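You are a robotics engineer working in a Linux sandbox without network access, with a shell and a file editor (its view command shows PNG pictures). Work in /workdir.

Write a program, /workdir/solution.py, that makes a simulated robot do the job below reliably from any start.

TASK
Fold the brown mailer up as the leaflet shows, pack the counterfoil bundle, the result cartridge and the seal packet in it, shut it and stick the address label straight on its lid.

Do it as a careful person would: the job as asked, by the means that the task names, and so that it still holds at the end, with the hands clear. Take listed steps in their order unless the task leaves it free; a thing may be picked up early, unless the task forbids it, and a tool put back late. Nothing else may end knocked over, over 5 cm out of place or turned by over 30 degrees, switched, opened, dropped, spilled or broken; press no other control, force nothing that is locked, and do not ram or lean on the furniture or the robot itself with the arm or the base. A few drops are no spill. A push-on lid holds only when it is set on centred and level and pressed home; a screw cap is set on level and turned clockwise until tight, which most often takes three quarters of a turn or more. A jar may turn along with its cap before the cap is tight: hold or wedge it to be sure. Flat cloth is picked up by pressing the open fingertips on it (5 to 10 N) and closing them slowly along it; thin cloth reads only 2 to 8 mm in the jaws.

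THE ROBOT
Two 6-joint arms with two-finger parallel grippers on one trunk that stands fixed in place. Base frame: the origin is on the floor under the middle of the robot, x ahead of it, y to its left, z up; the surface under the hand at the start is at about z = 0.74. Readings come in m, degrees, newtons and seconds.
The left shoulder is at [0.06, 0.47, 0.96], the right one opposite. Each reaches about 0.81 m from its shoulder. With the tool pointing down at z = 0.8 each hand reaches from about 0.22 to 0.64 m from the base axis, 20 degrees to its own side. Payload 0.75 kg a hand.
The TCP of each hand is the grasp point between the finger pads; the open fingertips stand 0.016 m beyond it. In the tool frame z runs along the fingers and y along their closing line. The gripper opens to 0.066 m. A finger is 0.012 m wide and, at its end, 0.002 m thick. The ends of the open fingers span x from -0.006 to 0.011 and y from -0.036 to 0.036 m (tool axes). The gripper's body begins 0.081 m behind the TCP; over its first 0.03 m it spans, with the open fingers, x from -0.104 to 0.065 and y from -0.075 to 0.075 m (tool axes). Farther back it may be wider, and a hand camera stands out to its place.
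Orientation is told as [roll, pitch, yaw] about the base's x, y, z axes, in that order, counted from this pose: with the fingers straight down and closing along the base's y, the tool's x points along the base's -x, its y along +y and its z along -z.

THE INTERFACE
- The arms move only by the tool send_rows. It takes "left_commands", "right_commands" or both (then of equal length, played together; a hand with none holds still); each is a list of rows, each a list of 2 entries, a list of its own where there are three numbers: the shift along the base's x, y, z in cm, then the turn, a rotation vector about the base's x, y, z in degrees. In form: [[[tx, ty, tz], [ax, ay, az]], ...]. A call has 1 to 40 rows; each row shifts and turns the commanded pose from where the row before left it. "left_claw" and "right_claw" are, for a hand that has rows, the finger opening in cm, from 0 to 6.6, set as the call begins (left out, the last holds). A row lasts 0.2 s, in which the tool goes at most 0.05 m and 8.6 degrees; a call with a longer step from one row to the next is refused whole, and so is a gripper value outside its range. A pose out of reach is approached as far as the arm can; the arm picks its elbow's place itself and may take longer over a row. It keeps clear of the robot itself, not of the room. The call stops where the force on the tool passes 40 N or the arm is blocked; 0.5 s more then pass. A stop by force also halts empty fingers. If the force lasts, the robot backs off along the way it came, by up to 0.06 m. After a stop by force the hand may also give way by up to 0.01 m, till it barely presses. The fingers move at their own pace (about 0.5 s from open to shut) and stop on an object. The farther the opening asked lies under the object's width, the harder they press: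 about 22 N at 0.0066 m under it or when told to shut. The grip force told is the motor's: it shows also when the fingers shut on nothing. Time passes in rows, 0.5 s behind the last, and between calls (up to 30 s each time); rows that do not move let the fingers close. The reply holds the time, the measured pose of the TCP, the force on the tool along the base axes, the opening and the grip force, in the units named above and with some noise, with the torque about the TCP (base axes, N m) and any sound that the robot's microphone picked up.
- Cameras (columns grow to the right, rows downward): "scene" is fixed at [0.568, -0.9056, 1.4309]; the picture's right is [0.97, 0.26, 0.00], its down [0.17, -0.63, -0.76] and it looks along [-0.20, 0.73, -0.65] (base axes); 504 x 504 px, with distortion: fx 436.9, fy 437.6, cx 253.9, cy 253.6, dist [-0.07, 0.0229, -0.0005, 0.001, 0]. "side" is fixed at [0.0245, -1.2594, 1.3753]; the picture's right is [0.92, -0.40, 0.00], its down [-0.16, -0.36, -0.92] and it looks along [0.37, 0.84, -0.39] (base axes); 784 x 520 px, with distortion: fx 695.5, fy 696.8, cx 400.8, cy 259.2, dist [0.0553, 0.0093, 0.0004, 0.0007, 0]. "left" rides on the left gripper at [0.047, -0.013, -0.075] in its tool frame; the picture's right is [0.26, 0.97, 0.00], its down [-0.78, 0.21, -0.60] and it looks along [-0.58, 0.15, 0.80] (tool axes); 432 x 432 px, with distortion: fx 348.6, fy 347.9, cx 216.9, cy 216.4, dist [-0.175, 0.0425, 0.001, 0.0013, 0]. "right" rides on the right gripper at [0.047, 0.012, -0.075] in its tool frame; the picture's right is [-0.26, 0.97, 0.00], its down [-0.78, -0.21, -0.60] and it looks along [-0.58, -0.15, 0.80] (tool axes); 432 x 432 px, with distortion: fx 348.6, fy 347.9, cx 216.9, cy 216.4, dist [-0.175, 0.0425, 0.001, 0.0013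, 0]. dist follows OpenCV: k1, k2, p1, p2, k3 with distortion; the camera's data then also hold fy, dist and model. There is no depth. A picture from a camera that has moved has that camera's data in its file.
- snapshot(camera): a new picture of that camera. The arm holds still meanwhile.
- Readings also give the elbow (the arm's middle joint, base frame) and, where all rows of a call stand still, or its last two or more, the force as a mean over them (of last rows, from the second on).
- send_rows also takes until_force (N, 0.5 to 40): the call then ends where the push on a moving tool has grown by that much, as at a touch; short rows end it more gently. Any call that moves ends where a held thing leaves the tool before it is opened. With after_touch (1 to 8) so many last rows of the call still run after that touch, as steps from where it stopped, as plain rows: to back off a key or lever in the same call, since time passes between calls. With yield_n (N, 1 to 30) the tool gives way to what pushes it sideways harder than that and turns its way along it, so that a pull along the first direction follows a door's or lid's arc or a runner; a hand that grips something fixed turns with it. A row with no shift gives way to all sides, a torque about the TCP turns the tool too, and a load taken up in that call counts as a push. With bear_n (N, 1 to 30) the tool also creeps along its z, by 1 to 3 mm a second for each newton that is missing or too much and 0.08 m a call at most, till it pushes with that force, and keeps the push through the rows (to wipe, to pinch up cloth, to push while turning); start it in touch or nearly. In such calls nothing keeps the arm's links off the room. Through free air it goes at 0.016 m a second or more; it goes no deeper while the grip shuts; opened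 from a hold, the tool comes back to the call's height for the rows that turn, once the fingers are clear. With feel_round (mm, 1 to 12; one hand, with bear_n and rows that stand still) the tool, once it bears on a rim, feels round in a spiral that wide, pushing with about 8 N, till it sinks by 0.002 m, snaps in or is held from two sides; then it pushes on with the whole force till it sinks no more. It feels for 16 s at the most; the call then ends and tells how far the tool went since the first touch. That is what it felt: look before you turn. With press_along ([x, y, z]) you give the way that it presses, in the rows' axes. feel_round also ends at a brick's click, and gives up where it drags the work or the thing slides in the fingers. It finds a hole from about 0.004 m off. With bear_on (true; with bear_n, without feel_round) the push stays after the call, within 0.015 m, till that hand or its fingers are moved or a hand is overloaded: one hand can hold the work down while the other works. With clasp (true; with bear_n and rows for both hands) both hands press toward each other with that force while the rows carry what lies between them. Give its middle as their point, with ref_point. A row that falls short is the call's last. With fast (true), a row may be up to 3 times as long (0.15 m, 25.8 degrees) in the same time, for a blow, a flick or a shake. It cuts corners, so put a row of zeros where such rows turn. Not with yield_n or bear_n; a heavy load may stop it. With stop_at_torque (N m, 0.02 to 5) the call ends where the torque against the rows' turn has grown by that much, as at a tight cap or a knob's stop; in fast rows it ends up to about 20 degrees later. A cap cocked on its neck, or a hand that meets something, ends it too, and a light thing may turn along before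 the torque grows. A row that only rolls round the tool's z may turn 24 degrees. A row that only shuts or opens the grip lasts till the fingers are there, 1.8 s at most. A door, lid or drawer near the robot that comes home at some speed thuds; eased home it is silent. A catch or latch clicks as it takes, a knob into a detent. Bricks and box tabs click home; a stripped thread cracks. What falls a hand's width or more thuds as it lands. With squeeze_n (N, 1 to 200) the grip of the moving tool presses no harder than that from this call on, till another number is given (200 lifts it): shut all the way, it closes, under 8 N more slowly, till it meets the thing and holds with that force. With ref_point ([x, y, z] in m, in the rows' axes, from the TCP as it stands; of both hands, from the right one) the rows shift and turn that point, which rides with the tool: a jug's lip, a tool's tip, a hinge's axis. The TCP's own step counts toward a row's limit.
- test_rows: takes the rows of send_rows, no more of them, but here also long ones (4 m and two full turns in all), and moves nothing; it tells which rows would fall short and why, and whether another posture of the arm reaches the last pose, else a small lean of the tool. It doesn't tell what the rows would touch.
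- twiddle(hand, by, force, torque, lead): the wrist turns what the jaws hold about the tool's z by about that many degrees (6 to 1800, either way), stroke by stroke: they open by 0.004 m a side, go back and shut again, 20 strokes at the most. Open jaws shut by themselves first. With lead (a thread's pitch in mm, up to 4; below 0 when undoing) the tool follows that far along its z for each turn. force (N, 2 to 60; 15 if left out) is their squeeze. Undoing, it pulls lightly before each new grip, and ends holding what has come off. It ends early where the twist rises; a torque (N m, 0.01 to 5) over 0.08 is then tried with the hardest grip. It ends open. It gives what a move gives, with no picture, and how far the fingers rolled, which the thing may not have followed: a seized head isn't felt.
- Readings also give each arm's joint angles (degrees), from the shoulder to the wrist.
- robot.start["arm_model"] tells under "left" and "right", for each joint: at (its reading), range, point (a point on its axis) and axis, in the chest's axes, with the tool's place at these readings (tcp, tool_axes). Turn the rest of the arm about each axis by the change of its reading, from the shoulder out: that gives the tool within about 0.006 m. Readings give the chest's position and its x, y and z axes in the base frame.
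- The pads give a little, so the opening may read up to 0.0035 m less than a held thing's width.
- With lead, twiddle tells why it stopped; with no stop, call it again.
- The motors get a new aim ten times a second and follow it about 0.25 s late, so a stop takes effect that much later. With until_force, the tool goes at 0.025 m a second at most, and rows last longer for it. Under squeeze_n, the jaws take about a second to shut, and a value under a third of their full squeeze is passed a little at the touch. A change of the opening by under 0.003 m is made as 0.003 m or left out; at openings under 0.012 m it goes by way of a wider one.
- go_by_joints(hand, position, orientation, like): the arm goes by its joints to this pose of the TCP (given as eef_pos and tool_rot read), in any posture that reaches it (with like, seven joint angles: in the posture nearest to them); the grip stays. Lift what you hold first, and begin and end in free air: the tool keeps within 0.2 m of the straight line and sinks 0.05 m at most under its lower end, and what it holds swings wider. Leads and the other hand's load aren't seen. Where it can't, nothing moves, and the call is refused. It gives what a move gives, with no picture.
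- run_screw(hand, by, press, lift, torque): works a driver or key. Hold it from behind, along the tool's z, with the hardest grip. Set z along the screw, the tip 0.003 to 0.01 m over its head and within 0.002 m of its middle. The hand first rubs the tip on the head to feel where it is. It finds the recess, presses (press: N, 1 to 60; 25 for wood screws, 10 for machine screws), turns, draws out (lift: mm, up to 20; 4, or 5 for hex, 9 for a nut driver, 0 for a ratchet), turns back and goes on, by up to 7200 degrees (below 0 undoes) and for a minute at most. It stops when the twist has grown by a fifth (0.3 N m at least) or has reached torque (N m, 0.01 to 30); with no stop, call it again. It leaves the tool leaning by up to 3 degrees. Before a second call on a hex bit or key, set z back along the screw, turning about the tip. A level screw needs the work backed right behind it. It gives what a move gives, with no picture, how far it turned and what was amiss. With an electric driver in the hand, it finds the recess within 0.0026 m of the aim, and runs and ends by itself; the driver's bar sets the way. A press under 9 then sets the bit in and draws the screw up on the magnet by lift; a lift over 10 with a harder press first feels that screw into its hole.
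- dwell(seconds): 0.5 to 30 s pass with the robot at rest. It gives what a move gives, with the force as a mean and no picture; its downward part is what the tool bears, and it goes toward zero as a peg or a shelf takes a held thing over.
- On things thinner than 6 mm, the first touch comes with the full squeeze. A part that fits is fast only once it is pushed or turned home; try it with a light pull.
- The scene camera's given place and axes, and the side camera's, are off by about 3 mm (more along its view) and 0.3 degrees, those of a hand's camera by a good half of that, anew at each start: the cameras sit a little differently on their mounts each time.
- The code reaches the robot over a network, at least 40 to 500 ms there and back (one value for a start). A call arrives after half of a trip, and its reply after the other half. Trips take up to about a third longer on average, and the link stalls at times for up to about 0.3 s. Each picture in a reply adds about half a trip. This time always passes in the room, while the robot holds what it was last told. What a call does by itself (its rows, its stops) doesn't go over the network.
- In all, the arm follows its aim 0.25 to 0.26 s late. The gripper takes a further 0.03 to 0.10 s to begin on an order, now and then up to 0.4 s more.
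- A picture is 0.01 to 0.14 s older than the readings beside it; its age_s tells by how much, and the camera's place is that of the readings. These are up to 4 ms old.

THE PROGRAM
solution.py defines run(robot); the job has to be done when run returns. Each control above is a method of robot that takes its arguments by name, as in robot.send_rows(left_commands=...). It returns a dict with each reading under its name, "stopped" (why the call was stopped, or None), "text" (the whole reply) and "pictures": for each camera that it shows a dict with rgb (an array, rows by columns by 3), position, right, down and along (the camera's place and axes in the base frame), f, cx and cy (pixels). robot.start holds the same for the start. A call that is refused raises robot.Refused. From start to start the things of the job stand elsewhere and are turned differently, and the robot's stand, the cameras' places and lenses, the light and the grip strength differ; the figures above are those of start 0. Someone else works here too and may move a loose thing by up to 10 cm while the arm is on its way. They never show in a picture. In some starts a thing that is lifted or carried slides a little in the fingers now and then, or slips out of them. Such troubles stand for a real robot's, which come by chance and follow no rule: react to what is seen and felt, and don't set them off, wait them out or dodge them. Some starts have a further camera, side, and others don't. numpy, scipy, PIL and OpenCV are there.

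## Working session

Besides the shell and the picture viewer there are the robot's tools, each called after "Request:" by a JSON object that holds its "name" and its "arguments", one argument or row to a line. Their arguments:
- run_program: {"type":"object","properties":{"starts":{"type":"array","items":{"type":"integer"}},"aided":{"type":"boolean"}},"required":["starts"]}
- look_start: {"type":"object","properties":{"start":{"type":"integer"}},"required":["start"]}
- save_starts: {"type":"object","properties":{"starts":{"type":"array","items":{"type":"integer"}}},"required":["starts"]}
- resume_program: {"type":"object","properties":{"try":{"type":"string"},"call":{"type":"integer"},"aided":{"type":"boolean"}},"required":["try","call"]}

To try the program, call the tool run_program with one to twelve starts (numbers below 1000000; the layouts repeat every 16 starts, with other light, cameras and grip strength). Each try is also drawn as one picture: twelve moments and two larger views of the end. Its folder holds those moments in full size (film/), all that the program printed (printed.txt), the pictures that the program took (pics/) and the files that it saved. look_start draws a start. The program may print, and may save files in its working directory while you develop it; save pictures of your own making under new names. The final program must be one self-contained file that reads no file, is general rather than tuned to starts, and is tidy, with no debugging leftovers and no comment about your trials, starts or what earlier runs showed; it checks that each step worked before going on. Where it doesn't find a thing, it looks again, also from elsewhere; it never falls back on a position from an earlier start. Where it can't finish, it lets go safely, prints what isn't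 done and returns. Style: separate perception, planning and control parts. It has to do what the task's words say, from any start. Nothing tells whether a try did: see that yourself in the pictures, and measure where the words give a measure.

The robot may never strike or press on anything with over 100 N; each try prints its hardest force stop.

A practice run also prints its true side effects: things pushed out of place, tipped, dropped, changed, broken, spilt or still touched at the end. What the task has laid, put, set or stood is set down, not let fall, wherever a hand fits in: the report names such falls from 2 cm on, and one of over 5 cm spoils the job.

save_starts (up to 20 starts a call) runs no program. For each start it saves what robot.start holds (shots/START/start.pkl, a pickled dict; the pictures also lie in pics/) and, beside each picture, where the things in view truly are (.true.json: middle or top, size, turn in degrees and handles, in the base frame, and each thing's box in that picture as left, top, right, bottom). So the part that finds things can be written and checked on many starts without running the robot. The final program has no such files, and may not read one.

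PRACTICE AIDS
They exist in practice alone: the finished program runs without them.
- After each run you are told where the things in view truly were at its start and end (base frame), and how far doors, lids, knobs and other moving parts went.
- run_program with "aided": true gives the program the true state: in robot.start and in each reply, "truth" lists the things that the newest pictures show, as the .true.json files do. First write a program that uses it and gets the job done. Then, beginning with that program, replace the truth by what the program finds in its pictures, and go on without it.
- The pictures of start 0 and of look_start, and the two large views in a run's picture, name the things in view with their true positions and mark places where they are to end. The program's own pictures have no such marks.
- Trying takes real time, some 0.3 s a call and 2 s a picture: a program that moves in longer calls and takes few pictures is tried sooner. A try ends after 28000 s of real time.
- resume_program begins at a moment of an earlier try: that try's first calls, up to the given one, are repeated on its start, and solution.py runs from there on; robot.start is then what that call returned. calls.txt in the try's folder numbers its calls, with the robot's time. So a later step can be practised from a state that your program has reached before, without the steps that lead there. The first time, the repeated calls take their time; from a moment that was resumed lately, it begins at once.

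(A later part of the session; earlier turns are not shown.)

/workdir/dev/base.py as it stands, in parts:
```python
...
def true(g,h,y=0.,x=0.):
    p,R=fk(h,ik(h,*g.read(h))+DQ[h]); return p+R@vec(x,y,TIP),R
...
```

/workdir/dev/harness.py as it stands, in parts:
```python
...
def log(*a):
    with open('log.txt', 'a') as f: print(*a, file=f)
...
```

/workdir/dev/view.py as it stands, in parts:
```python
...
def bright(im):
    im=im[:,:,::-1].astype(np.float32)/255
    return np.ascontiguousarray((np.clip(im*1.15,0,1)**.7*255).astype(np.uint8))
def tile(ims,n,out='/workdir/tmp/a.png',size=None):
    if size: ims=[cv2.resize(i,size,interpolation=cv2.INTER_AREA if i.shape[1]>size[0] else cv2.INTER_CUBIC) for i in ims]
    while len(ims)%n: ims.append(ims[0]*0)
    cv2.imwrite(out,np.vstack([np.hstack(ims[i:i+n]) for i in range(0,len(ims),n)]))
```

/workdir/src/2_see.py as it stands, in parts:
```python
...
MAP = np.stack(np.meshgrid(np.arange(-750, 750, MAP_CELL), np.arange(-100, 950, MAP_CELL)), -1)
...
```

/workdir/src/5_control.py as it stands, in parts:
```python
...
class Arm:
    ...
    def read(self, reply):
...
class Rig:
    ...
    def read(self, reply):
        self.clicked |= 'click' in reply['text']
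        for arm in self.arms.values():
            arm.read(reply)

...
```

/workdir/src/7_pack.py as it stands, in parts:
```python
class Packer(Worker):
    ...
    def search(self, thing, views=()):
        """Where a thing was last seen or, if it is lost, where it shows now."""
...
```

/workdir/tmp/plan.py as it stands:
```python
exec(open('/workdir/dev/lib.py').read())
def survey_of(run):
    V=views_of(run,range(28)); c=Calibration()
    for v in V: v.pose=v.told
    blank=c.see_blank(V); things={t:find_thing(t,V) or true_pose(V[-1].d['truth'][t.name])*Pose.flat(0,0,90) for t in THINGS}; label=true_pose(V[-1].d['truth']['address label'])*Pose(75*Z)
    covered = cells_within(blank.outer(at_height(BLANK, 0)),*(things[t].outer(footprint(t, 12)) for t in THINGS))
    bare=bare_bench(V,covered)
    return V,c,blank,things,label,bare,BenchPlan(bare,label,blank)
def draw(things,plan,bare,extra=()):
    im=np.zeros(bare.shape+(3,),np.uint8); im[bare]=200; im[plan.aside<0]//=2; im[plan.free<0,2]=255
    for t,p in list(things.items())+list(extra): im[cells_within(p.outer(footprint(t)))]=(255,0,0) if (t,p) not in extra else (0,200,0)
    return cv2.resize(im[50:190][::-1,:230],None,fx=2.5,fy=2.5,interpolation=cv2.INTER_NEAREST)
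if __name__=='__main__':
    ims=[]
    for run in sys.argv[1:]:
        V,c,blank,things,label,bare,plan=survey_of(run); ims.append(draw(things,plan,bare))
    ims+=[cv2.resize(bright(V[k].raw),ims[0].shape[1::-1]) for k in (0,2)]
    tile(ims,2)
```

```bash
cd /workdir && tail -1 runs/089_start110/printed.txt | cut -c1-200; grep ^shift runs/089_start110/log.txt; tail -32 runs/089_start110/log.txt | cut -c1-210; echo; tail -1 runs/089_start117/printed.txt | cut -c1-200; W=190 ./st 089_start117 pack_things | head -70
```

```text
shift [ 2.5 -3.   0. ] [15] blank -58,334,50 things ['-462,581,57', '-470,479,-90', '-396,279,84'] label 226,419,-22 route ['-69,360,25', '-80,386,0', '-60,352,0']
205 fold_front_ |L -51,-31,73 e-1,0,0 F0,1,-3 w66 | lfe=91
206 fold_front_ |L -51,-31,125 e-1,-1,0 F0,0,-3 w66 | 
207 locate |L -270,1,122 e-1,-1,0 F3,5,-2 w66 | 
208  SEE ag0.89 err 0.2,0.2,-0.4 fw~89 lfe~90
209 lift_edge |L -201,-8,21 e-1,0,0 F0,2,2 w66 | 
210 lift_edge |L -199,-9,10 e-2,0,3 F-7,-8,20 w66 | 
211 lift_edge |L -194,-7,11 e-4,1,1 F-13,-5,-1 w66 |R 32,42,3 e3,-2,-2 F7,-4,21 w50 | 
212 lift_edge |L -174,-11,53 e10,-3,1 F-1,0,-5 w66 | 
213 lift_edge |L -202,-9,61 e-1,-1,0 F3,4,-3 w66 |R 32,42,3 e3,-1,-2 F6,-3,20 w50 | 
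214 loosen_side |L -89,-11,129 e0,-2,0 F-3,-4,0 w66 | 
215 loosen_side |L -206,-9,143 e-1,-1,-1 F1,1,-3 w66 | 
216 locate |L -270,3,121 e-1,-1,-1 F-2,-5,0 w66 | 
217  SEE ag0.85 err 0.1,0.8,-0.4 lwt~5
218 lift_edge |L -200,-8,21 e-1,-1,0 F1,2,2 w66 | 
219 lift_edge |L -198,-9,10 e-1,-2,3 F-6,-9,20 w66 | 
220 lift_edge |L -194,-7,12 e-4,1,1 F-11,-3,-1 w66 |R 32,42,3 e3,-1,-2 F7,-2,22 w50 | 
221 lift_edge |L -173,-11,54 e10,-3,0 F0,0,-4 w66 | 
222 lift_edge |L -202,-8,61 e0,0,0 F2,3,-3 w66 |R 32,42,3 e3,-1,-2 F6,-3,21 w50 | 
223 loosen_side |L -89,-9,130 e1,-1,0 F-3,-5,0 w66 | 
224 loosen_side |L -206,-9,145 e-1,-1,1 F0,0,-4 w66 | 
225 locate |L -270,5,122 e-1,0,0 F0,-3,1 w66 | 
226  SEE ag0.85 err 0.1,0.8,-0.4 
227 lift_edge |L -200,-9,21 e0,-1,0 F1,1,2 w66 | 
228 lift_edge |L -199,-9,10 e-2,-1,3 F-10,-12,27 w66 | 
229 lift_edge |L -194,-4,13 e-3,4,2 F-10,-3,-1 w66 |R 32,42,4 e3,-1,-1 F6,-3,21 w50 | 
230 lift_edge |L -182,-2,55 e1,3,1 F-5,2,-3 w66 | liw=14 low=4 lwt=14
231 lift_edge |L -204,-5,62 e-1,-1,1 F3,5,-3 w66 |R 32,42,3 e3,-1,-2 F6,-3,19 w50 | liw=0 low=1 lwt=-1
232 loosen_side |L -91,-8,129 e1,-1,-1 F-3,-4,0 w66 | box=-57,363,0
233 loosen_side |L -208,-5,143 e0,-1,-1 F0,0,-4 w66 | 
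234 locate |L -272,9,122 e-1,0,-1 F-2,-4,0 w66 | 
235  SEE ag0.86 err -0.4,0.9,-0.8 
EXC Failure('"loosen side" did not work in 3 tries') [('f', 2440), ('fold_ears', 2302), ('insist', 1343)]

== pack_things at call 296
299  SEE ag0.76 err 0.8,0.6,-0.7 bw~90 low~90 lwt~94 liw~86
   .. find_thing ('result', '-373,382,-33')
   .. find_thing ('result', '-373,381,-33')
308 put_down |L -164,-2,33 e0,0,1 F-4,-2,1 w43 | rc=-169,373,35,-89,3
   .. slide_in_grip 3.5
310 put_down |L -111,0,66 e16,10,47 F-2,-1,2 w44 | box=102,391,0 rc=-10,388,62,-90,5
   !! ['stopped in row 16 (left hand): the force on the tool passed its limit at 40 N (the readings are from after the']
   !! Stopped ('stopped in row 16 (left hand): the force on the tool passed its limit at 40 N (the readings are from after the stop); the commanded pose is now the measured one',) ['insist',
311 lower |L -111,-1,66 e2,1,62 F-1,0,4 w44 | box=104,392,0 rc=-8,389,62,-90,5
   !! ['stopped in row 3 (left hand): the force on the tool changed by as much as was asked; the commanded pose now li']
   !! Stopped ("stopped in row 3 (left hand): the force on the tool changed by as much as was asked; the commanded pose now lies on the row's line, as far along as the tool got",) ['carry', 
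312 withdraw |L -122,1,66 e0,0,0 F-2,1,-1 w58 | box=115,393,1 rc=-6,387,8,-93,0
326 lies_in_box |R -94,24,121 e0,-1,0 F7,-5,0 w66 | bw=90
331  SEE ag0.79 err -0.5,-1.0,-0.4 fw~91
   .. find_thing ('seal p', '-315,645,-51')
   .. find_thing ('seal p', '-315,644,-52')
344 put_down |L -312,69,32 e-1,-1,0 F4,6,-3 w35 | sp=-201,451,32,13,28
345 put_down |L -166,-6,31 e-1,-1,-1 F-7,-3,2 w35 | sp=-52,383,33,-89,3
   .. slide_in_grip 3.0
   !! Stopped ('the left hand cannot reach [141. 391.  82.]',) ['plan', '<genexpr>', 'rows_needed', 'way_to', 'reach']
347 lower |L -166,-4,7 e0,1,3 F-7,-3,8 w35 | rc=-4,387,8,-93,0 sp=-52,385,9,-89,2
348 withdraw |L -166,-3,7 e0,2,3 F1,0,0 w49 | rc=3,389,8,-89,0 sp=-52,385,8,-89,0
367  SEE ag0.74 err 0.6,0.4,-0.5 fw~89
   .. find_thing ('seal p', '-46,393,0')
   .. find_thing ('seal p', '-50,389,0')
   .. find_thing ('seal p', '-50,389,0')
377 take |L -169,-2,6 e-1,0,2 F-3,-2,7 w58 | box=118,394,1 rc=6,389,8,-89,0
379 put_down |L -168,-6,32 e0,-2,0 F-6,-3,2 w35 | sp=-51,383,38,-89,0
   .. slide_in_grip 0.5
   !! Stopped ('the left hand cannot reach [142. 395.  82.]',) ['plan', '<genexpr>', 'rows_needed', 'way_to', 'reach']
381 lower |L -167,-5,4 e0,0,0 F-1,-1,1 w35 | sp=-50,384,11,-89,0
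382 withdraw |L -167,-5,4 e1,-1,0 F-2,0,2 w49 | sp=-50,384,8,-89,0
401  SEE ag0.72 err 0.7,-0.2,-0.1 
   .. find_thing ('seal p', '-45,392,0')
   .. find_thing ('seal p', '-49,388,0')
   .. find_thing ('seal p', '-49,388,1')
411 take |L -170,-4,4 e-1,-1,0 F-3,-2,6 w58 | box=120,394,1 rc=9,390,8,-88,0
413 put_down |L -168,-4,31 e0,-2,-1 F-7,-3,2 w35 | sp=-47,382,37,-89,0
   .. slide_in_grip 1.0
   !! Stopped ('the left hand cannot reach [146. 395.  82.]',) ['plan', '<genexpr>', 'rows_needed', 'way_to', 'reach']
415 lower |L -168,-3,4 e-1,-1,0 F-2,-2,3 w35 | sp=-48,383,10,-90,0
416 withdraw |L -168,-3,4 e-1,-1,0 F-1,0,0 w49 | sp=-48,383,8,-90,0
435  SEE ag0.72 err 0.1,0.5,-0.8 
   .. find_thing ('seal p', '-42,390,0')
   .. find_thing ('seal p', '-46,386,0')
   .. find_thing ('seal p', '-46,386,0')
445 take |L -170,-4,4 e-1,-2,0 F-3,-2,4 w58 | box=123,395,2 rc=11,391,8,-88,0
447 put_down |L -166,-5,31 e1,-2,-1 F-6,-4,1 w35 | sp=-44,381,37,-88,0
   .. slide_in_grip 0.0
   !! Stopped ('the left hand cannot reach [148. 397.  82.]',) ['plan', '<genexpr>', 'rows_needed', 'way_to', 'reach']
449 lower |L -168,-6,2 e-1,-2,-2 F-6,-3,3 w35 | sp=-46,381,8,-88,0
469  SEE ag0.74 err 0.7,-0.3,-0.5 
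   .. find_thing ('seal p', '-40,389,0')
   .. find_thing ('seal p', '-44,385,2')
   .. find_thing ('seal p', '-44,385,1')
479 take |L -169,-4,7 e0,1,3 F-1,0,4 w58 | box=125,395,2 rc=13,392,8,-88,0
481 put_down |L -168,-6,31 e-1,-2,-1 F-6,-4,0 w35 | sp=-43,380,36,-88,0
   .. slide_in_grip 0.0
   !! Stopped ('the left hand cannot reach [151. 398.  82.]',) ['plan', '<genexpr>', 'rows_needed', 'way_to', 'reach']
483 lower |L -168,-5,4 e0,-1,0 F-3,-2,2 w35 | sp=-42,381,9,-88,0
503  SEE ag0.75 err 0.3,0.2,-0.2 
   .. find_thing ('seal p', '-35,388,0')
   .. find_thing ('seal p', '-41,384,1')
   .. find_thing ('seal p', '-40,384,1')
513 take |L -170,-7,6 e-1,-1,2 F-6,-3,7 w58 | box=128,396,2 rc=16,392,8,-88,0
515 put_down |L -166,-8,30 e0,-3,-2 F-6,-4,1 w35 | sp=-39,379,36,-88,0
   .. slide_in_grip 0.0
   !! Stopped ('the left hand cannot reach [153. 398.  82.]',) ['plan', '<genexpr>', 'rows_needed', 'way_to', 'reach']
517 lower |L -168,-8,2 e-1,-2,-2 F-5,-3,2 w35 | sp=-40,380,8,-88,0
```

View /workdir/runs/089_start110/film.png

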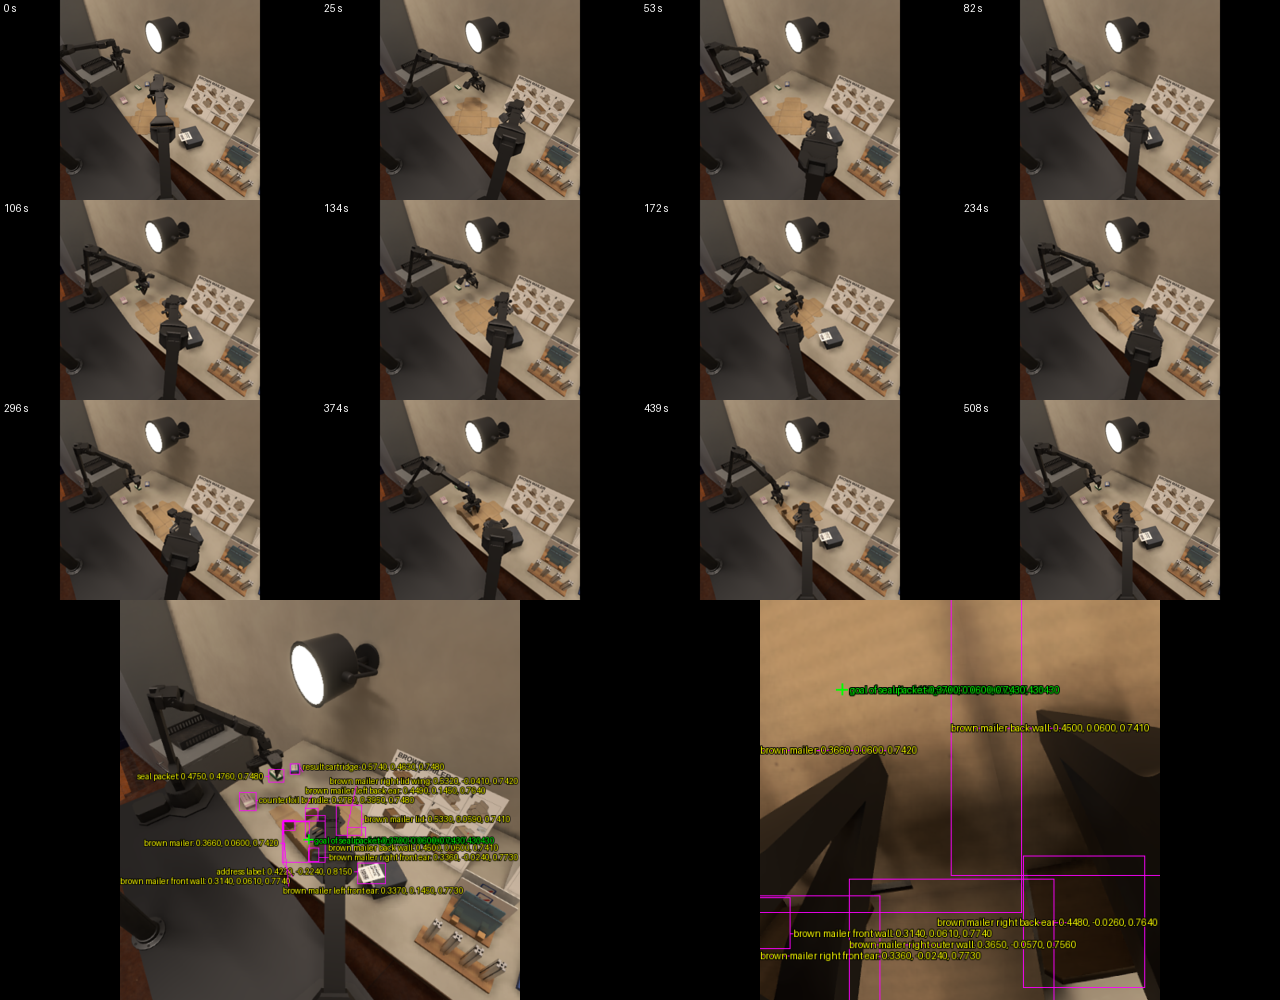

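```bash
cd /workdir && for r in 085_start46 089_start110 089_start111 089_start116 089_start117; do echo $r; grep -B7 -A3 "loosen_side" runs/$r/log.txt | grep "lift_edge\|SEE ag" | grep "|L -[12]" | head -4 | cut -c1-170; done; python3 - <<'E'
import json,glob
for n in range(16):
    T={t['name']:t for f in glob.glob('/workdir/shots/%d/pics/*.true.json'%n) for t in json.load(open(f))['things']}
    print(n,[(k,[round(-1000*t['centre'][1]),round(1000*t['centre'][0]),round(1000*t['centre'][2]-740)],[round(1000*x) for x in t.get('size',[])],t.get('yaw')) for k,t in T.items() if 'returns' in k and 'centre' in t])
print(T.keys())
E
```

```text
085_start46
204 lift_edge |L -199,-8,22 e-1,-1,1 F0,1,2 w66 | 
205 lift_edge |L -198,-8,10 e-2,-1,3 F-8,-10,21 w66 | 
206 lift_edge |L -193,-6,10 e-5,1,1 F-11,-5,-1 w66 |R 33,41,3 e2,-3,-2 F1,0,22 w50 | 
207 lift_edge |L -181,-7,51 e2,1,0 F-4,-1,-4 w66 | liw=17 lwt=19
089_start110
209 lift_edge |L -201,-8,21 e-1,0,0 F0,2,2 w66 | 
210 lift_edge |L -199,-9,10 e-2,0,3 F-7,-8,20 w66 | 
211 lift_edge |L -194,-7,11 e-4,1,1 F-13,-5,-1 w66 |R 32,42,3 e3,-2,-2 F7,-4,21 w50 | 
212 lift_edge |L -174,-11,53 e10,-3,1 F-1,0,-5 w66 | 
089_start111
207 lift_edge |L -200,-9,21 e-1,-1,0 F0,1,2 w66 | 
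208 lift_edge |L -199,-9,10 e-3,-1,2 F-8,-7,18 w66 | 
209 lift_edge |L -194,-6,10 e-5,2,0 F-15,-9,10 w66 |R 33,42,6 e2,-1,1 F5,-4,24 w50 | 
210 lift_edge |L -181,-7,52 e2,1,1 F-5,0,-1 w66 | liw=16 lwt=21
089_start116
270 lift_edge |L -199,-10,23 e0,0,2 F1,1,2 w66 | 
271 lift_edge |L -199,-10,9 e-3,0,2 F-8,-8,17 w66 | 
272 lift_edge |L -193,-8,9 e-4,2,0 F-16,-8,10 w66 |R 33,43,5 e2,-1,0 F4,-3,20 w50 | 
273 lift_edge |L -181,-9,51 e2,1,1 F-6,-1,-3 w66 | liw=15 lwt=20
089_start117
197 lift_edge |L -199,-9,21 e-1,-1,0 F0,1,2 w66 | 
198 lift_edge |L -197,-8,10 e-2,-1,3 F-9,-8,19 w66 | 
199 lift_edge |L -193,-7,10 e-4,0,0 F-12,-6,6 w66 |R 33,43,4 e2,-1,-1 F5,-5,22 w50 | 
200 lift_edge |L -180,-8,51 e2,0,0 F-5,-1,-2 w66 | liw=20 lwt=15
0 []
1 []
2 []
3 []
4 []
5 []
6 []
7 []
8 []
9 []
10 []
11 []
12 []
13 []
14 []
15 []
dict_keys(['brown mailer', 'counterfoil bundle', 'brown mailer inside', 'result cartridge', 'seal packet', 'address label', 'brown mailer right outer wall', 'brown mailer right wall top', 'brown mailer right back ear', 'brown mailer right inner wall', 'brown mailer right front ear', 'brown mailer back wall', 'brown mailer front wall', 'brown mailer right lid wing', 'brown mailer left inner wall', 'brown mailer left wall top'])
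```

View /workdir/runs/089_start110/film/11_508s.png

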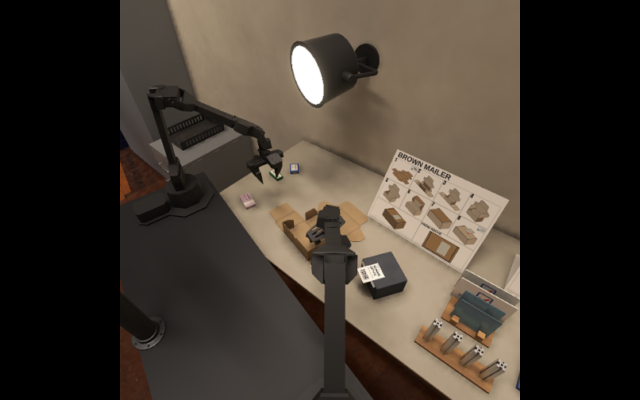

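```bash
cd /workdir && cat > tmp/lifts.py <<'E'
import glob,re,sys
import numpy as np
H=re.compile(r'\|([LR]) (-?\d+),(-?\d+),(-?\d+) e(-?\d+),(-?\d+),(-?\d+) F(-?\d+),(-?\d+),(-?\d+)')
rows=[]
for f in sorted(glob.glob('runs/*/log.txt')):
    if int(f[5:8])<int(sys.argv[1]): continue
    L=[l for l in open(f) if re.match(r'\d+ ',l)]; k=0
    while k<len(L)-5:
        if all('lift_edge' in l for l in L[k:k+5]):
            h=H.search(L[k])[1]; g=lambda l:np.array([m for m in H.findall(l) if m[0]==h][0][1:],int)
            a,b,c,d,e=map(g,L[k:k+5]); kind='side' if abs(a[0])>170 else 'ear' if a[1]>0 else 'front'
            out=np.array([0,-1,0]) if kind=='front' else np.array([np.sign(a[0]),0,0])
            rows.append((kind,h,f[5:-8].replace('_start','_'),'touch ez%d Fz%d'%(b[5],b[8]),'push dz%d eo%d Fo%d Fz%d'%(c[2]-b[2],c[3:6]@out,c[6:]@out,c[8]),'end eo%d'%(d[3:6]@out),L[k+3].split('|')[-1].strip(),'->',L[k+4].split('|')[-1].strip())); k+=5
        else: k+=1
for r in sorted(rows,key=lambda r:r[:2]):
    if r[0] in sys.argv[2]: print(*r)
E
python3 tmp/lifts.py 85 side | cut -c6-130
```

```text
L 085_33 touch ez2 Fz19 push dz0 eo4 Fo14 Fz10 end eo-1 liw=15 lwt=20 -> liw=1 lwt=4
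L 085_39 touch ez3 Fz18 push dz0 eo5 Fo14 Fz9 end eo-2 liw=17 lwt=19 -> liw=3 lwt=4
L 085_40 touch ez3 Fz20 push dz0 eo4 Fo16 Fz8 end eo-2 liw=22 lwt=15 -> liw=5 lwt=-1
L 085_45 touch ez3 Fz18 push dz0 eo4 Fo12 Fz8 end eo-2 liw=20 lwt=17 -> liw=4 lwt=2
L 085_46 touch ez3 Fz21 push dz0 eo5 Fo11 Fz-1 end eo-2 liw=17 lwt=19 -> liw=2 lwt=4
L 085_54 touch ez2 Fz18 push dz0 eo4 Fo15 Fz11 end eo-1 liw=19 lwt=17 -> liw=4 lwt=2
L 086_32 touch ez3 Fz15 push dz0 eo4 Fo13 Fz5 end eo-2 liw=16 lwt=19 -> liw=1 lwt=4
L 086_34 touch ez2 Fz15 push dz0 eo4 Fo16 Fz10 end eo-3 liw=22 lwt=16 -> liw=5 lwt=1
L 086_36 touch ez2 Fz15 push dz0 eo5 Fo13 Fz8 end eo-2 liw=16 lwt=20 box=-1,380,0 -> liw=1 lwt=4
L 086_37 touch ez3 Fz18 push dz0 eo4 Fo14 Fz8 end eo-1 liw=19 lwt=17 -> liw=4 lwt=2
L 086_41 touch ez3 Fz20 push dz0 eo4 Fo15 Fz9 end eo-2 liw=16 lwt=20 -> liw=1 lwt=4
L 086_42 touch ez3 Fz18 push dz0 eo5 Fo16 Fz12 end eo-3 liw=19 lwt=19 -> liw=4 lwt=3
L 086_49 touch ez2 Fz18 push dz0 eo4 Fo16 Fz10 end eo0 liw=15 lwt=18 -> liw=1 lwt=3
L 089_102 touch ez2 Fz16 push dz0 eo4 Fo16 Fz8 end eo-1 liw=19 lwt=15 -> liw=4 lwt=1
L 089_110 touch ez3 Fz20 push dz1 eo4 Fo13 Fz-1 end eo-10  -> 
L 089_110 touch ez3 Fz20 push dz2 eo4 Fo11 Fz-1 end eo-10  -> 
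L 089_110 touch ez3 Fz27 push dz3 eo3 Fo10 Fz-1 end eo-1 liw=14 low=4 lwt=14 -> liw=0 low=1 lwt=-1
L 089_111 touch ez2 Fz18 push dz0 eo5 Fo15 Fz10 end eo-2 liw=16 lwt=21 -> liw=1 lwt=4
L 089_112 touch ez2 Fz15 push dz1 eo4 Fo14 Fz8 end eo-1 liw=19 lwt=18 -> liw=3 lwt=2
L 089_113 touch ez3 Fz19 push dz0 eo4 Fo13 Fz8 end eo0 liw=15 low=2 lwt=18 -> liw=-1 low=0 lwt=2
L 089_113 touch ez3 Fz21 push dz0 eo2 Fo13 Fz7 end eo-2 liw=15 lwt=21 -> liw=1 lwt=5
L 089_114 touch ez3 Fz16 push dz0 eo5 Fo13 Fz8 end eo-2 liw=21 lwt=16 -> liw=5 lwt=1
L 089_115 touch ez2 Fz17 push dz0 eo5 Fo15 Fz7 end eo-2 liw=19 lwt=16 -> liw=4 lwt=1
L 089_116 touch ez2 Fz17 push dz0 eo4 Fo16 Fz10 end eo-2 liw=15 lwt=20 -> liw=1 lwt=4
L 089_117 touch ez3 Fz19 push dz0 eo4 Fo12 Fz6 end eo-2 liw=20 lwt=15 -> liw=5 lwt=1
L 089_118 touch ez3 Fz21 push dz0 eo4 Fo14 Fz10 end eo0 liw=15 lwt=19 -> liw=1 lwt=4
R 085_33 touch ez2 Fz20 push dz1 eo5 Fo16 Fz10 end eo0 riw=15 row=2 rwt=16 -> riw=-1 row=0 rwt=2
R 085_33 touch ez2 Fz17 push dz0 eo2 Fo13 Fz7 end eo-7 riw=8 row=9 rwt=22 -> riw=0 row=0 rwt=9
R 085_39 touch ez2 Fz17 push dz0 eo5 Fo15 Fz7 end eo-2 riw=21 rwt=15 -> riw=5 rwt=0
R 085_40 touch ez3 Fz15 push dz0 eo4 Fo13 Fz5 end eo-1 riw=15 rwt=18 -> riw=0 rwt=2
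R 085_45 touch ez2 Fz19 push dz1 eo4 Fo12 Fz6 end eo-1 riw=15 rwt=20 -> riw=0 rwt=4
R 085_46 touch ez1 Fz16 push dz0 eo3 Fo16 Fz7 end eo-2 riw=20 rwt=16 -> riw=4 rwt=0
R 085_54 touch ez3 Fz19 push dz0 eo4 Fo15 Fz6 end eo-2 riw=22 rwt=15 -> riw=5 rwt=0
R 086_32 touch ez2 Fz17 push dz0 eo4 Fo15 Fz9 end eo-2 riw=17 rwt=19 -> riw=2 rwt=4
R 086_34 touch ez2 Fz18 push dz0 eo4 Fo16 Fz11 end eo-1 riw=18 rwt=18 -> riw=3 rwt=2
R 086_36 touch ez2 Fz20 push dz1 eo4 Fo14 Fz8 end eo-2 riw=20 rwt=16 -> riw=5 rwt=1
R 086_37 touch ez2 Fz16 push dz0 eo4 Fo12 Fz6 end eo-2 riw=22 rwt=15 -> riw=5 rwt=-1
R 086_41 touch ez2 Fz21 push dz1 eo4 Fo13 Fz10 end eo-1 riw=15 rwt=20 -> riw=0 rwt=4
R 086_42 touch ez3 Fz22 push dz1 eo5 Fo13 Fz6 end eo0 riw=15 row=2 rwt=16 -> riw=-1 row=0 rwt=1
R 086_42 touch ez3 Fz17 push dz1 eo2 Fo13 Fz3 end eo-7 riw=9 row=8 rwt=23 -> riw=0 row=0 rwt=9
R 086_49 touch ez2 Fz17 push dz0 eo4 Fo14 Fz6 end eo-1 riw=16 rwt=19 -> riw=1 rwt=4
R 089_102 touch ez2 Fz16 push dz0 eo4 Fo16 Fz10 end eo-3 riw=16 rwt=20 -> riw=1 rwt=4
R 089_110 touch ez2 Fz14 push dz0 eo4 Fo19 Fz8 end eo-1 riw=21 rwt=15 box=-59,361,0 -> riw=5 rwt=-1
R 089_111 touch ez4 Fz22 push dz2 eo5 Fo12 Fz0 end eo-2 riw=15 rwt=20 -> riw=-1 rwt=4
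R 089_112 touch ez2 Fz17 push dz1 eo4 Fo16 Fz10 end eo-1 riw=16 rwt=19 -> riw=2 rwt=4
R 089_113 touch ez3 Fz17 push dz0 eo4 Fo14 Fz6 end eo-2 riw=20 rwt=17 -> riw=4 rwt=2
R 089_114 touch ez2 Fz20 push dz0 eo4 Fo13 Fz6 end eo-1 riw=19 rwt=17 -> riw=3 rwt=1
R 089_115 touch ez2 Fz13 push dz0 eo4 Fo15 Fz9 end eo-2 riw=18 rwt=18 -> riw=4 rwt=3
R 089_116 touch ez2 Fz16 push dz1 eo4 Fo16 Fz7 end eo-1 riw=15 rwt=19 box=-1,381,-1 -> riw=0 rwt=4
R 089_117 touch ez2 Fz16 push dz0 eo5 Fo16 Fz9 end eo-1 riw=15 row=2 rwt=17 box=-1,379,0 -> riw=0 row=0 rwt=2
R 089_118 touch ez2 Fz18 push dz0 eo5 Fo16 Fz9 end eo-2 riw=19 rwt=18 -> riw=4 rwt=3
```

```bash
cd /workdir && python3 tmp/lifts.py 72 ear | awk '{split($11,a,"Fz"); split($13,b,"eo"); k=(a[2]<3?"Fz<3":"Fz>=3") " " (index($0,"be=")?"lifted":"not"); n[k]++; if (a[2]<3 || !index($0,"be=")) print} END{for(k in n) print k,n[k]}' | cut -c1-130; echo; python3 tmp/lifts.py 85 front | cut -c7-130
```

```text
ear L 089_116 touch ez2 Fz15 push dz1 eo0 Fo12 Fz2 end eo0 lbe=33 box=-1,377,-2 -> lbe=11
ear L 089_117 touch ez3 Fz16 push dz0 eo0 Fo11 Fz2 end eo-2 lbe=36 box=0,375,-1 -> lbe=13
ear R 089_102 touch ez2 Fz12 push dz0 eo0 Fo10 Fz2 end eo0 rbe=32 box=-1,377,-1 -> rbe=11
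ear R 089_110 touch ez2 Fz10 push dz0 eo-1 Fo10 Fz2 end eo1 rbe=30 -> rbe=10
ear R 089_118 touch ez2 Fz11 push dz0 eo1 Fo11 Fz2 end eo0 rbe=33 box=-2,380,-2 -> rbe=11
Fz<3 lifted 5
Fz>=3 lifted 74

L 085_33 touch ez4 Fz18 push dz0 eo1 Fo16 Fz2 end eo-1 fw=29 -> fw=9
L 085_39 touch ez3 Fz18 push dz1 eo1 Fo16 Fz4 end eo-38 fw=3 box=5,405,-1 -> 
L 085_39 touch ez3 Fz15 push dz-1 eo0 Fo18 Fz3 end eo-21 fw=51 box=4,408,-2 -> fw=22
L 085_40 touch ez2 Fz15 push dz1 eo1 Fo19 Fz6 end eo-40 fw=4 box=2,408,0 -> 
L 085_40 touch ez2 Fz14 push dz0 eo0 Fo18 Fz6 end eo-21 fw=51 -> fw=23
L 085_45 touch ez2 Fz14 push dz1 eo1 Fo16 Fz5 end eo-1 fw=30 box=2,406,0 -> fw=10
L 085_54 touch ez3 Fz16 push dz0 eo1 Fo17 Fz7 end eo-37 box=-2,409,-1 -> 
L 085_54 touch ez3 Fz14 push dz0 eo0 Fo19 Fz6 end eo1 fw=26 box=-2,411,-1 -> fw=7
L 085_54 touch ez3 Fz16 push dz0 eo-1 Fo20 Fz8 end eo-20 fw=52 -> fw=23
L 086_32 touch ez3 Fz15 push dz0 eo0 Fo17 Fz4 end eo0 fw=28 -> fw=8
L 086_34 touch ez2 Fz17 push dz1 eo1 Fo19 Fz8 end eo0 fw=31 -> fw=10
L 086_37 touch ez2 Fz11 push dz0 eo2 Fo18 Fz4 end eo0 fw=29 box=3,405,-1 -> fw=9
L 086_41 touch ez3 Fz14 push dz0 eo2 Fo18 Fz7 end eo2 fw=26 -> fw=8
L 086_42 touch ez2 Fz17 push dz1 eo1 Fo19 Fz7 end eo-1 fw=31 -> fw=10
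L 086_49 touch ez3 Fz13 push dz0 eo1 Fo18 Fz6 end eo1 fw=28 -> fw=9
L 089_102 touch ez3 Fz16 push dz1 eo1 Fo19 Fz7 end eo1 fw=22 box=-3,408,0 -> fw=5
L 089_102 touch ez3 Fz18 push dz0 eo-1 Fo17 Fz5 end eo-6 fw=40 -> fw=22
L 089_111 touch ez2 Fz15 push dz1 eo2 Fo16 Fz3 end eo-40 fw=4 -> 
L 089_111 touch ez2 Fz16 push dz1 eo0 Fo18 Fz5 end eo-23 fw=55 -> fw=25
L 089_112 touch ez3 Fz16 push dz0 eo0 Fo17 Fz4 end eo-39  -> 
L 089_112 touch ez3 Fz15 push dz0 eo-1 Fo20 Fz6 end eo-40 fw=3 -> 
L 089_112 touch ez3 Fz15 push dz0 eo-1 Fo17 Fz3 end eo-22 fw=52 box=1,411,-1 -> fw=23
L 089_113 touch ez3 Fz18 push dz0 eo1 Fo17 Fz5 end eo-1 fw=29 box=7,408,0 -> fw=9
L 089_114 touch ez2 Fz13 push dz0 eo2 Fo18 Fz4 end eo-39 fw=4 -> 
L 089_114 touch ez2 Fz11 push dz0 eo0 Fo18 Fz4 end eo-23 fw=53 -> fw=24
L 089_115 touch ez2 Fz12 push dz0 eo1 Fo18 Fz5 end eo-38 fw=5 -> 
L 089_115 touch ez2 Fz13 push dz0 eo0 Fo18 Fz6 end eo-21 fw=52 box=1,402,0 -> fw=23
L 089_116 touch ez-3 Fz2 push dz0 eo6 Fo22 Fz12 end eo-35  -> 
L 089_116 touch ez-5 Fz2 push dz0 eo7 Fo26 Fz14 end eo9  -> 
L 089_116 touch ez-3 Fz2 push dz-1 eo7 Fo25 Fz10 end eo9  -> 
L 089_116 touch ez-2 Fz2 push dz0 eo7 Fo24 Fz10 end eo-34  -> 
L 089_116 touch ez-3 Fz3 push dz0 eo7 Fo25 Fz11 end eo-35  -> 
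L 089_116 touch ez-3 Fz2 push dz-1 eo7 Fo24 Fz11 end eo-9  -> 
L 089_116 touch ez-4 Fz3 push dz0 eo7 Fo24 Fz10 end eo-1  -> 
L 089_116 touch ez-3 Fz3 push dz0 eo7 Fo25 Fz12 end eo-34  -> 
L 089_116 touch ez-5 Fz3 push dz0 eo8 Fo26 Fz13 end eo9  -> box=-29,389,-1
L 089_116 touch ez-3 Fz3 push dz0 eo8 Fo26 Fz14 end eo-33  -> 
L 089_116 touch ez1 Fz10 push dz1 eo0 Fo18 Fz9 end eo-33 box=-29,392,-1 -> 
L 089_116 touch ez1 Fz15 push dz0 eo0 Fo15 Fz2 end eo0 fw=28 box=-29,394,-2 -> fw=9
L 089_117 touch ez2 Fz13 push dz0 eo2 Fo21 Fz5 end eo-1 fw=30 box=3,405,-1 -> fw=10
L 089_118 touch ez4 Fz17 push dz0 eo1 Fo18 Fz6 end eo2 fw=26 -> fw=7
L 089_118 touch ez3 Fz18 push dz0 eo-2 Fo19 Fz6 end eo-17 fw=50 -> fw=22
R 085_46 touch ez2 Fz13 push dz0 eo2 Fo19 Fz7 end eo-56  -> 
R 085_46 touch ez2 Fz13 push dz1 eo1 Fo20 Fz5 end eo0 fw=27 box=-79,394,1 -> fw=9
R 086_36 touch ez2 Fz13 push dz0 eo2 Fo20 Fz6 end eo1 fw=28 -> fw=9
R 089_110 touch ez2 Fz13 push dz0 eo1 Fo18 Fz8 end eo3 fw=24 -> fw=6
R 089_110 touch ez2 Fz14 push dz0 eo-1 Fo17 Fz6 end eo-25 fw=58 box=-80,390,1 -> fw=29
```

```bash
cd /workdir && grep -h ^shift runs/089_start116/log.txt runs/086_start36/log.txt runs/085_start36/log.txt | sed 's/things.*label//'; W=150 ./st 089_start116 set_out fold_ears | grep -v "locate\|look_round" | head -24; tail -3 tmp/mc_a.txt; tail -12 tmp/mc_b.txt; cat > tmp/edge.py <<'E'
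exec(open('/workdir/tmp/plan.py').read().split("if __name__")[0])
ims=[]
for run in sys.argv[1:]:
    V,c,blank,things,label,bare,plan=survey_of(run); ims.append(draw(things,plan,bare)); print(plan.front_place.p,plan.work_place.p,[(x,MAP[bare[:,(x+750)//5].argmax(),0,1]) for x in range(-200,201,50)])
ims+=[cv2.resize(bright(V[k].raw),ims[0].shape[1::-1]) for k in (1,16)]
tile(ims,2)
E
python3 tmp/edge.py 086_start36 089_start116
```

```text
shift [-2.   4.2  0. ] [16] blank -171,385,-4  282,513,-4 route ['-25,386,0', '0,372,0']
shift [-1.2  4.   0. ] [15] blank -170,386,-4  283,513,-4 route ['-80,402,0', '0,372,0']
== set_out at call 32
36  SEE ag0.94 err -0.3,0.6,0.1 
39 drag_presse |L -139,7,61 e0,-1,1 F0,1,-4 w12 |R 163,16,60 e3,2,0 F0,0,-4 w12 | box=-36,390,-1
43  SEE ag0.95 err -1.4,0.5,-0.1 
46 drag_presse |L -146,8,60 e2,-2,0 F0,0,-4 w12 |R 154,17,61 e2,1,1 F0,0,-4 w12 | box=-27,388,-1
50  SEE ag0.95 err 0.0,0.2,0.6 
== fold_front at call 65
69  SEE ag0.93 err 0.4,-0.3,0.6 
73  SEE ag0.93 err 0.9,-0.1,0.5 
80  SEE ag0.94 err 0.4,0.3,0.5 
87  SEE ag0.94 err 1.2,0.4,0.5 
94  SEE ag0.94 err 1.1,0.3,0.5 
101  SEE ag0.94 err 1.2,0.2,0.5 
108  SEE ag0.94 err 1.1,0.2,0.5 fw~1
115  SEE ag0.93 err 0.8,0.6,0.4 
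122  SEE ag0.93 err 0.9,0.5,0.4 
131  SEE ag0.93 err 0.2,0.5,0.4 
135  SEE ag0.94 err 0.8,-0.2,0.4 
140 lift_edge |L -42,-96,42 e0,-1,0 F5,3,-4 w66 |R 23,55,5 e2,-3,0 F11,-11,24 w59 | box=-29,389,-1
142  SEE ag0.94 err 0.4,0.4,0.4 fw~-2
149  SEE ag0.94 err 1.1,-0.4,0.3 
153 lift_edge |L -58,-44,46 e-14,33,4 F1,0,-4 w66 | box=-29,392,-1
156  SEE ag0.94 err 0.5,0.1,-0.1 
160 lift_edge |L -44,-77,40 e0,0,-2 F-5,-15,-2 w66 | fw=28 box=-29,394,-2
6 0 True res l [-190.  560.]; cou l [-230.  280.]; sea r [250. 670.]; res l box; sea r box; cou l box
layout 6 bad 0 849 s
8 0 True res l [-250.  280.]; cou l [-180.  620.]; sea l [-220.  520.]; res l box; sea l box; cou l box
layout 8 bad 0 946 s
10 0 True sea l [-260.  510.]; res l box; sea l box; cou l box
layout 10 bad 0 5 s
12 0 True res l box; sea l box; cou l box
layout 12 bad 0 1 s
14 0 True res l box; sea l box; cou l box
layout 14 bad 0 3 s
[-80. 402.   0.] [  0. 372.   0.] [(-200, np.int64(270)), (-150, np.int64(270)), (-100, np.int64(265)), (-50, np.int64(275)), (0, np.int64(280)), (50, np.int64(285)), (100, np.int64(295)), (150, np.int64(300)), (200, np.int64(305))]
[-25. 386.   0.] [  0. 372.   0.] [(-200, np.int64(270)), (-150, np.int64(270)), (-100, np.int64(265)), (-50, np.int64(275)), (0, np.int64(275)), (50, np.int64(195)), (100, np.int64(295)), (150, np.int64(300)), (200, np.int64(305))]
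```

View /workdir/tmp/a.png

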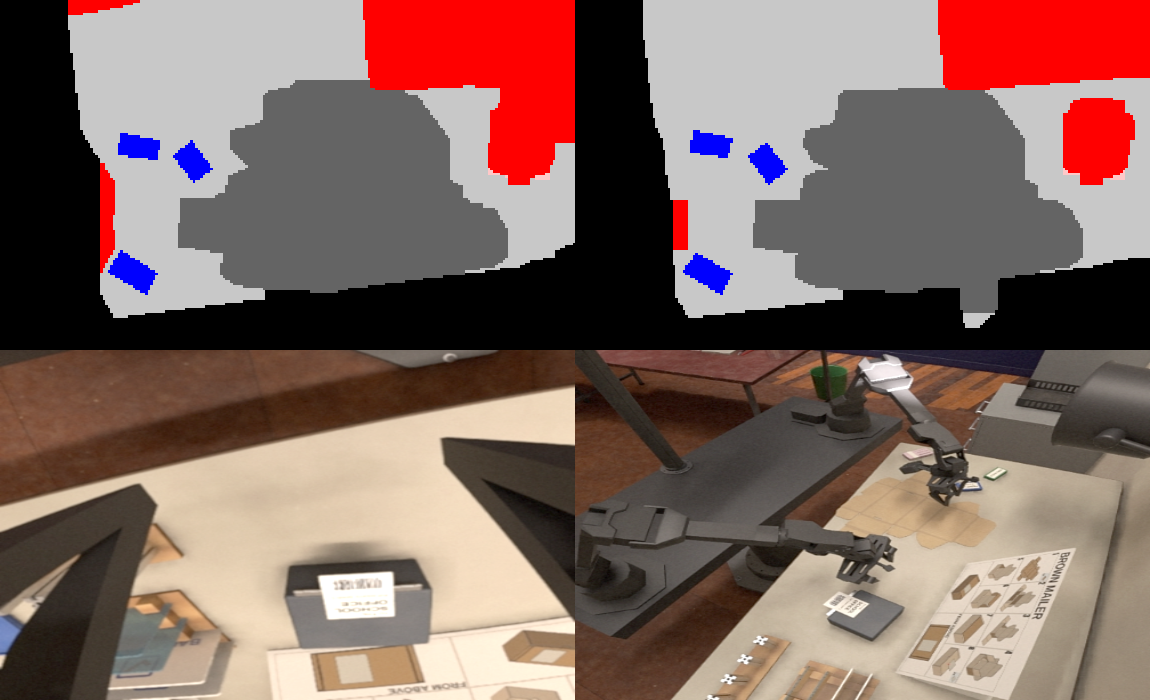

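```bash
cd /workdir && cat src/3b_things.py; sed -n '/^301/,/^313/p' runs/089_start117/log.txt | cut -c1-200
```

```text
# --------------------------------------------------------------------------------------------
# Perception: the things to pack, the label and the bare bench
# --------------------------------------------------------------------------------------------

def grid_about(centre, reach, cell):
    steps = np.arange(-reach, reach, cell)
    return np.stack(np.meshgrid(centre[0] + steps, centre[1] + steps), -1)


def colour_mask(thing, view):
    tint = view.tint / norm(thing.tint)
    share = tint @ unit(thing.tint)
    coloured = ((share > .5) & (share < 2.5) & (share > .85 * norm(tint))
                & (view.light > thing.least_light * np.percentile(view.light, 80)))
    return cv2.morphologyEx(np.uint8(coloured), cv2.MORPH_OPEN, np.ones((2, 2)))


def sight_thing(thing, view, grid, floor):
    """The patches of a thing's colour and size in a picture: the pose of each, and its misfit."""
    width, length, height = thing.size
    cell = grid[0, 1, 0] - grid[0, 0, 0]
    seen = view.from_above(colour_mask(thing, view), at_height(grid, floor + height)) > .5
    disc = cv2.getStructuringElement(cv2.MORPH_ELLIPSE, (int(24 / cell) | 1,) * 2)
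    joined = cv2.morphologyEx(np.uint8(seen), cv2.MORPH_CLOSE, disc)
    count, patches = cv2.connectedComponents(joined)
    areas = np.bincount(patches[seen], minlength=count) * cell**2 / (length * width)
    eye, found = view.pose.p, []
    for k in np.flatnonzero((areas > .15) & (areas < 2)):
        as_top = cv2.convexHull(np.float32(grid[seen & (patches == k)]))[:, 0]
        as_bottom = as_top + (as_top - eye[:2]) * height / (eye[2] - floor - height)
        area, footprint = cv2.intersectConvexConvex(as_top, np.float32(as_bottom))
        if area > .6 * length * width:
            corners = cv2.boxPoints(cv2.minAreaRect(footprint))
            across, along = sorted(np.diff(corners[:3], axis=0), key=norm)
            found.append((Pose.flat(*corners.mean(0), angle_of(*across), floor),
                          abs(norm(along) - length) + abs(norm(across) - width)
                          + 40 * (1 - area / norm(along) / norm(across))))
    return found


def find_thing(thing, views, near=None, floor=0):
    """The pose of a thing's underside, where the pictures best agree on it; or None."""
    grid = grid_about((0, 450), 750, 2) if near is None else grid_about(near, 190, 1)
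    found = [(pose, 26 - off) for view in views
             for pose, off in sight_thing(thing, view, grid, floor) if off < 22]

    def support(pair):
        return pair[1] + sum(merit for pose, merit in found if norm(pose.p - pair[0].p) < 25)

    return max(found, key=support)[0] if found else None


def glimpses(thing, views):
    """The places within reach where most of a thing's colour shows, the likeliest first."""
    seen = sum(view.from_above(colour_mask(thing, view), at_height(MAP, thing.size[2] / 2))
               for view in views)
    blobs = gaussian_filter(seen, 15 / MAP_CELL) - 2 * gaussian_filter(seen, 60 / MAP_CELL)
    peaks = ((blobs == maximum_filter(blobs, 100 // MAP_CELL)) & (blobs > .08)
             & (abs(MAP - (0, 450)) < (650, 250)).all(-1))
    return list(MAP[peaks][np.argsort(-blobs[peaks])][:2])


def slide_in_grip(thing, view, pose):
    """By how much a held thing lies ahead of where it should, seen by its end; None if unsure."""
    _, length, height = thing.size
    grid = np.stack(np.meshgrid(np.arange(-8, 9), np.arange(-25, 25, .5) - length / 2), -1)
    seen = view.from_above(colour_mask(thing, view),
                           pose.outer(at_height(grid, height))).mean(1) > .5
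    return seen.argmax() / 2 - 25 if seen.any() and not seen[0] else None


def mean_under(image, outline, yaw):
    """For each cell of the map, an image's mean within an outline that is laid there."""
    shape = np.zeros((61, 61), np.float32)
    cv2.fillPoly(shape, [np.int32(outline @ turn(-yaw * Z)[:2, :2] / MAP_CELL + 30.5)], 1)
    return cv2.filter2D(np.float32(image), -1, shape / shape.sum(), borderType=cv2.BORDER_CONSTANT)


def find_label(views, doubted):
    """The label's rough pose, as a printed light patch on the feeder's dark top; or None."""
    beside = mirrored([(57, 100), (57, -4), (33, -4), (33, 43)])
    near = (norm(MAP - shoulder('right')[:2]) < FULL_STRETCH) & (MAP[..., 1] > PLATFORM[:, 1].max())
    yaws, total = np.arange(0, 360, 5), 0
    for view in views:
        paper = cv2.morphologyEx(view.rgb[..., 2], cv2.MORPH_CLOSE, np.ones((5, 5)))
        level, ink = (view.from_above(image, at_height(MAP, FEEDER_HEIGHT))
                      for image in (paper, 1 - view.rgb[..., 2] / paper))
        level /= np.percentile(level[near & (level > 0)], 85)
        signs = ((np.interp(level, (.4, 1), (-1, 1)), .85 * LABEL),
                 (np.interp(ink, (.02, .08), (0, 2.5)), .7 * LABEL),
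                 (np.interp(level, (.1, .22, .55, .8), (0, 1, 1, -1)), beside))
        total += np.array([np.min([mean_under(*sign, yaw) for sign in signs], 0).clip(0)**2
                           for yaw in yaws])
    total *= near
    for pose in doubted:
        alike = abs(wrapped(yaws - pose.yaw)) < 30
        total[alike] /= 1 + (norm(MAP - pose.p[:2]) < 50)
    k, row, column = np.unravel_index(total.argmax(), total.shape)
    return Pose.flat(*MAP[row, column], yaws[k], FEEDER_HEIGHT) if total.max() > .5 else None


def fit_label(views, pose, level=True):
    """Moves the label onto its edges in close pictures; None if it is not there."""
    restraint = .01 + vec(0, 0, 1, 1, 1, 0) * (1e6 if level else .1)
    points, ways = along_edges(at_height(LABEL, 0), 2.5)
    images = [np.log(30 + cv2.morphologyEx(view.rgb[..., 2], cv2.MORPH_CLOSE, np.ones((11, 11))))
              for view in views]
    for reach in (24, 14, 8, 4):
        def pixels(change):
            return [view.pixels(pose.nudged(change).outer(points)) for view in views]

        normals = [view.normals(pose.outer(points), ways @ pose.R.T) for view in views]
        edges = [steepest_fall(*parts, reach)
                 for parts in zip(images, pixels(np.zeros(6)), normals)]
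        found, fall = (np.concatenate(part) for part in zip(*edges))

        def misfit(change):
            return ((np.vstack(pixels(change)) - found) * np.vstack(normals)).sum(1) * (fall > .012)

        change, off, _ = robust_fit(misfit, np.zeros(6), reach / 8, restraint)
        pose = pose.nudged(change)
    edged = np.mean((fall > .012) & (abs(off) < 2.5))
    inside = pose.outer(at_height(grid_about((0, 0), 22, 1), 0))
    printed = max(np.mean(view.from_above(image - np.log(30 + view.rgb[..., 2]), inside) > .2)
                  for view, image in zip(views, images))
    return pose if edged > .5 and printed > .06 else None


def bare_bench(views, covered):
    """The cells of the map that are seen to be bench top, or that only loose things cover."""
    bare = np.zeros_like(covered)
    for view in views:
        plain = gaussian_gradient_magnitude(np.log(view.light), 1) < .022
        plain &= view.lit & (norm(cv2.blur(view.tint, (3, 3))) < .12)
        count, patches = cv2.connectedComponents(cv2.erode(np.uint8(plain), np.ones((3, 3))))
        pixels = view.pixels(at_height(MAP, 0))
        seen = map_coordinates(patches, [pixels[..., 1], pixels[..., 0]], order=0) * ~covered
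        beside = np.bincount(seen[maximum_filter(covered, 13)], minlength=count) > 40
        bare |= (seen > 0) & beside[seen] & (MAP[..., 1] > PLATFORM[:, 1].max())
    bare = maximum_filter(cv2.erode(np.uint8(bare), np.ones((3, 3))), 5) > 0
    if not bare.any():
        raise Failure('the bench top is not to be seen')
    bare |= covered & cells_within(cv2.convexHull(np.float32(MAP[bare]))[:, 0])
    return cv2.morphologyEx(np.uint8(bare), cv2.MORPH_CLOSE, np.ones((7, 7))) > 0


301 travel |L -250,-12,95 e0,0,0 F-4,-4,0 w66 | 
302 travel |L -383,-9,79 e-1,0,0 F-1,-5,1 w66 | 
   .. find_thing ('result', '-373,382,-33')
304 travel |L -372,0,33 e1,0,-1 F-1,-3,1 w66 | 
   .. find_thing ('result', '-373,381,-33')
306 take |L -369,5,4 e0,0,0 F-2,-3,3 w66 | 
307 take |L -369,6,4 e0,1,0 F-1,-2,3 w43 | 
308 put_down |L -164,-2,33 e0,0,1 F-4,-2,1 w43 | rc=-169,373,35,-89,3
   .. slide_in_grip 3.5
310 put_down |L -111,0,66 e16,10,47 F-2,-1,2 w44 | box=102,391,0 rc=-10,388,62,-90,5
   !! ['stopped in row 16 (left hand): the force on the tool passed its limit at 40 N (the readings are from after the']
   !! Stopped ('stopped in row 16 (left hand): the force on the tool passed its limit at 40 N (the readings are from after the stop); the commanded pose is now the measured one',) ['insist', 'pack', '
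311 lower |L -111,-1,66 e2,1,62 F-1,0,4 w44 | box=104,392,0 rc=-8,389,62,-90,5
   !! ['stopped in row 3 (left hand): the force on the tool changed by as much as was asked; the commanded pose now li']
   !! Stopped ("stopped in row 3 (left hand): the force on the tool changed by as much as was asked; the commanded pose now lies on the row's line, as far along as the tool got",) ['carry', 'lower', '
312 withdraw |L -122,1,66 e0,0,0 F-2,1,-1 w58 | box=115,393,1 rc=-6,387,8,-93,0
313 withdraw |R 144,-38,130 e0,0,0 F0,-2,0 w66 | 
```

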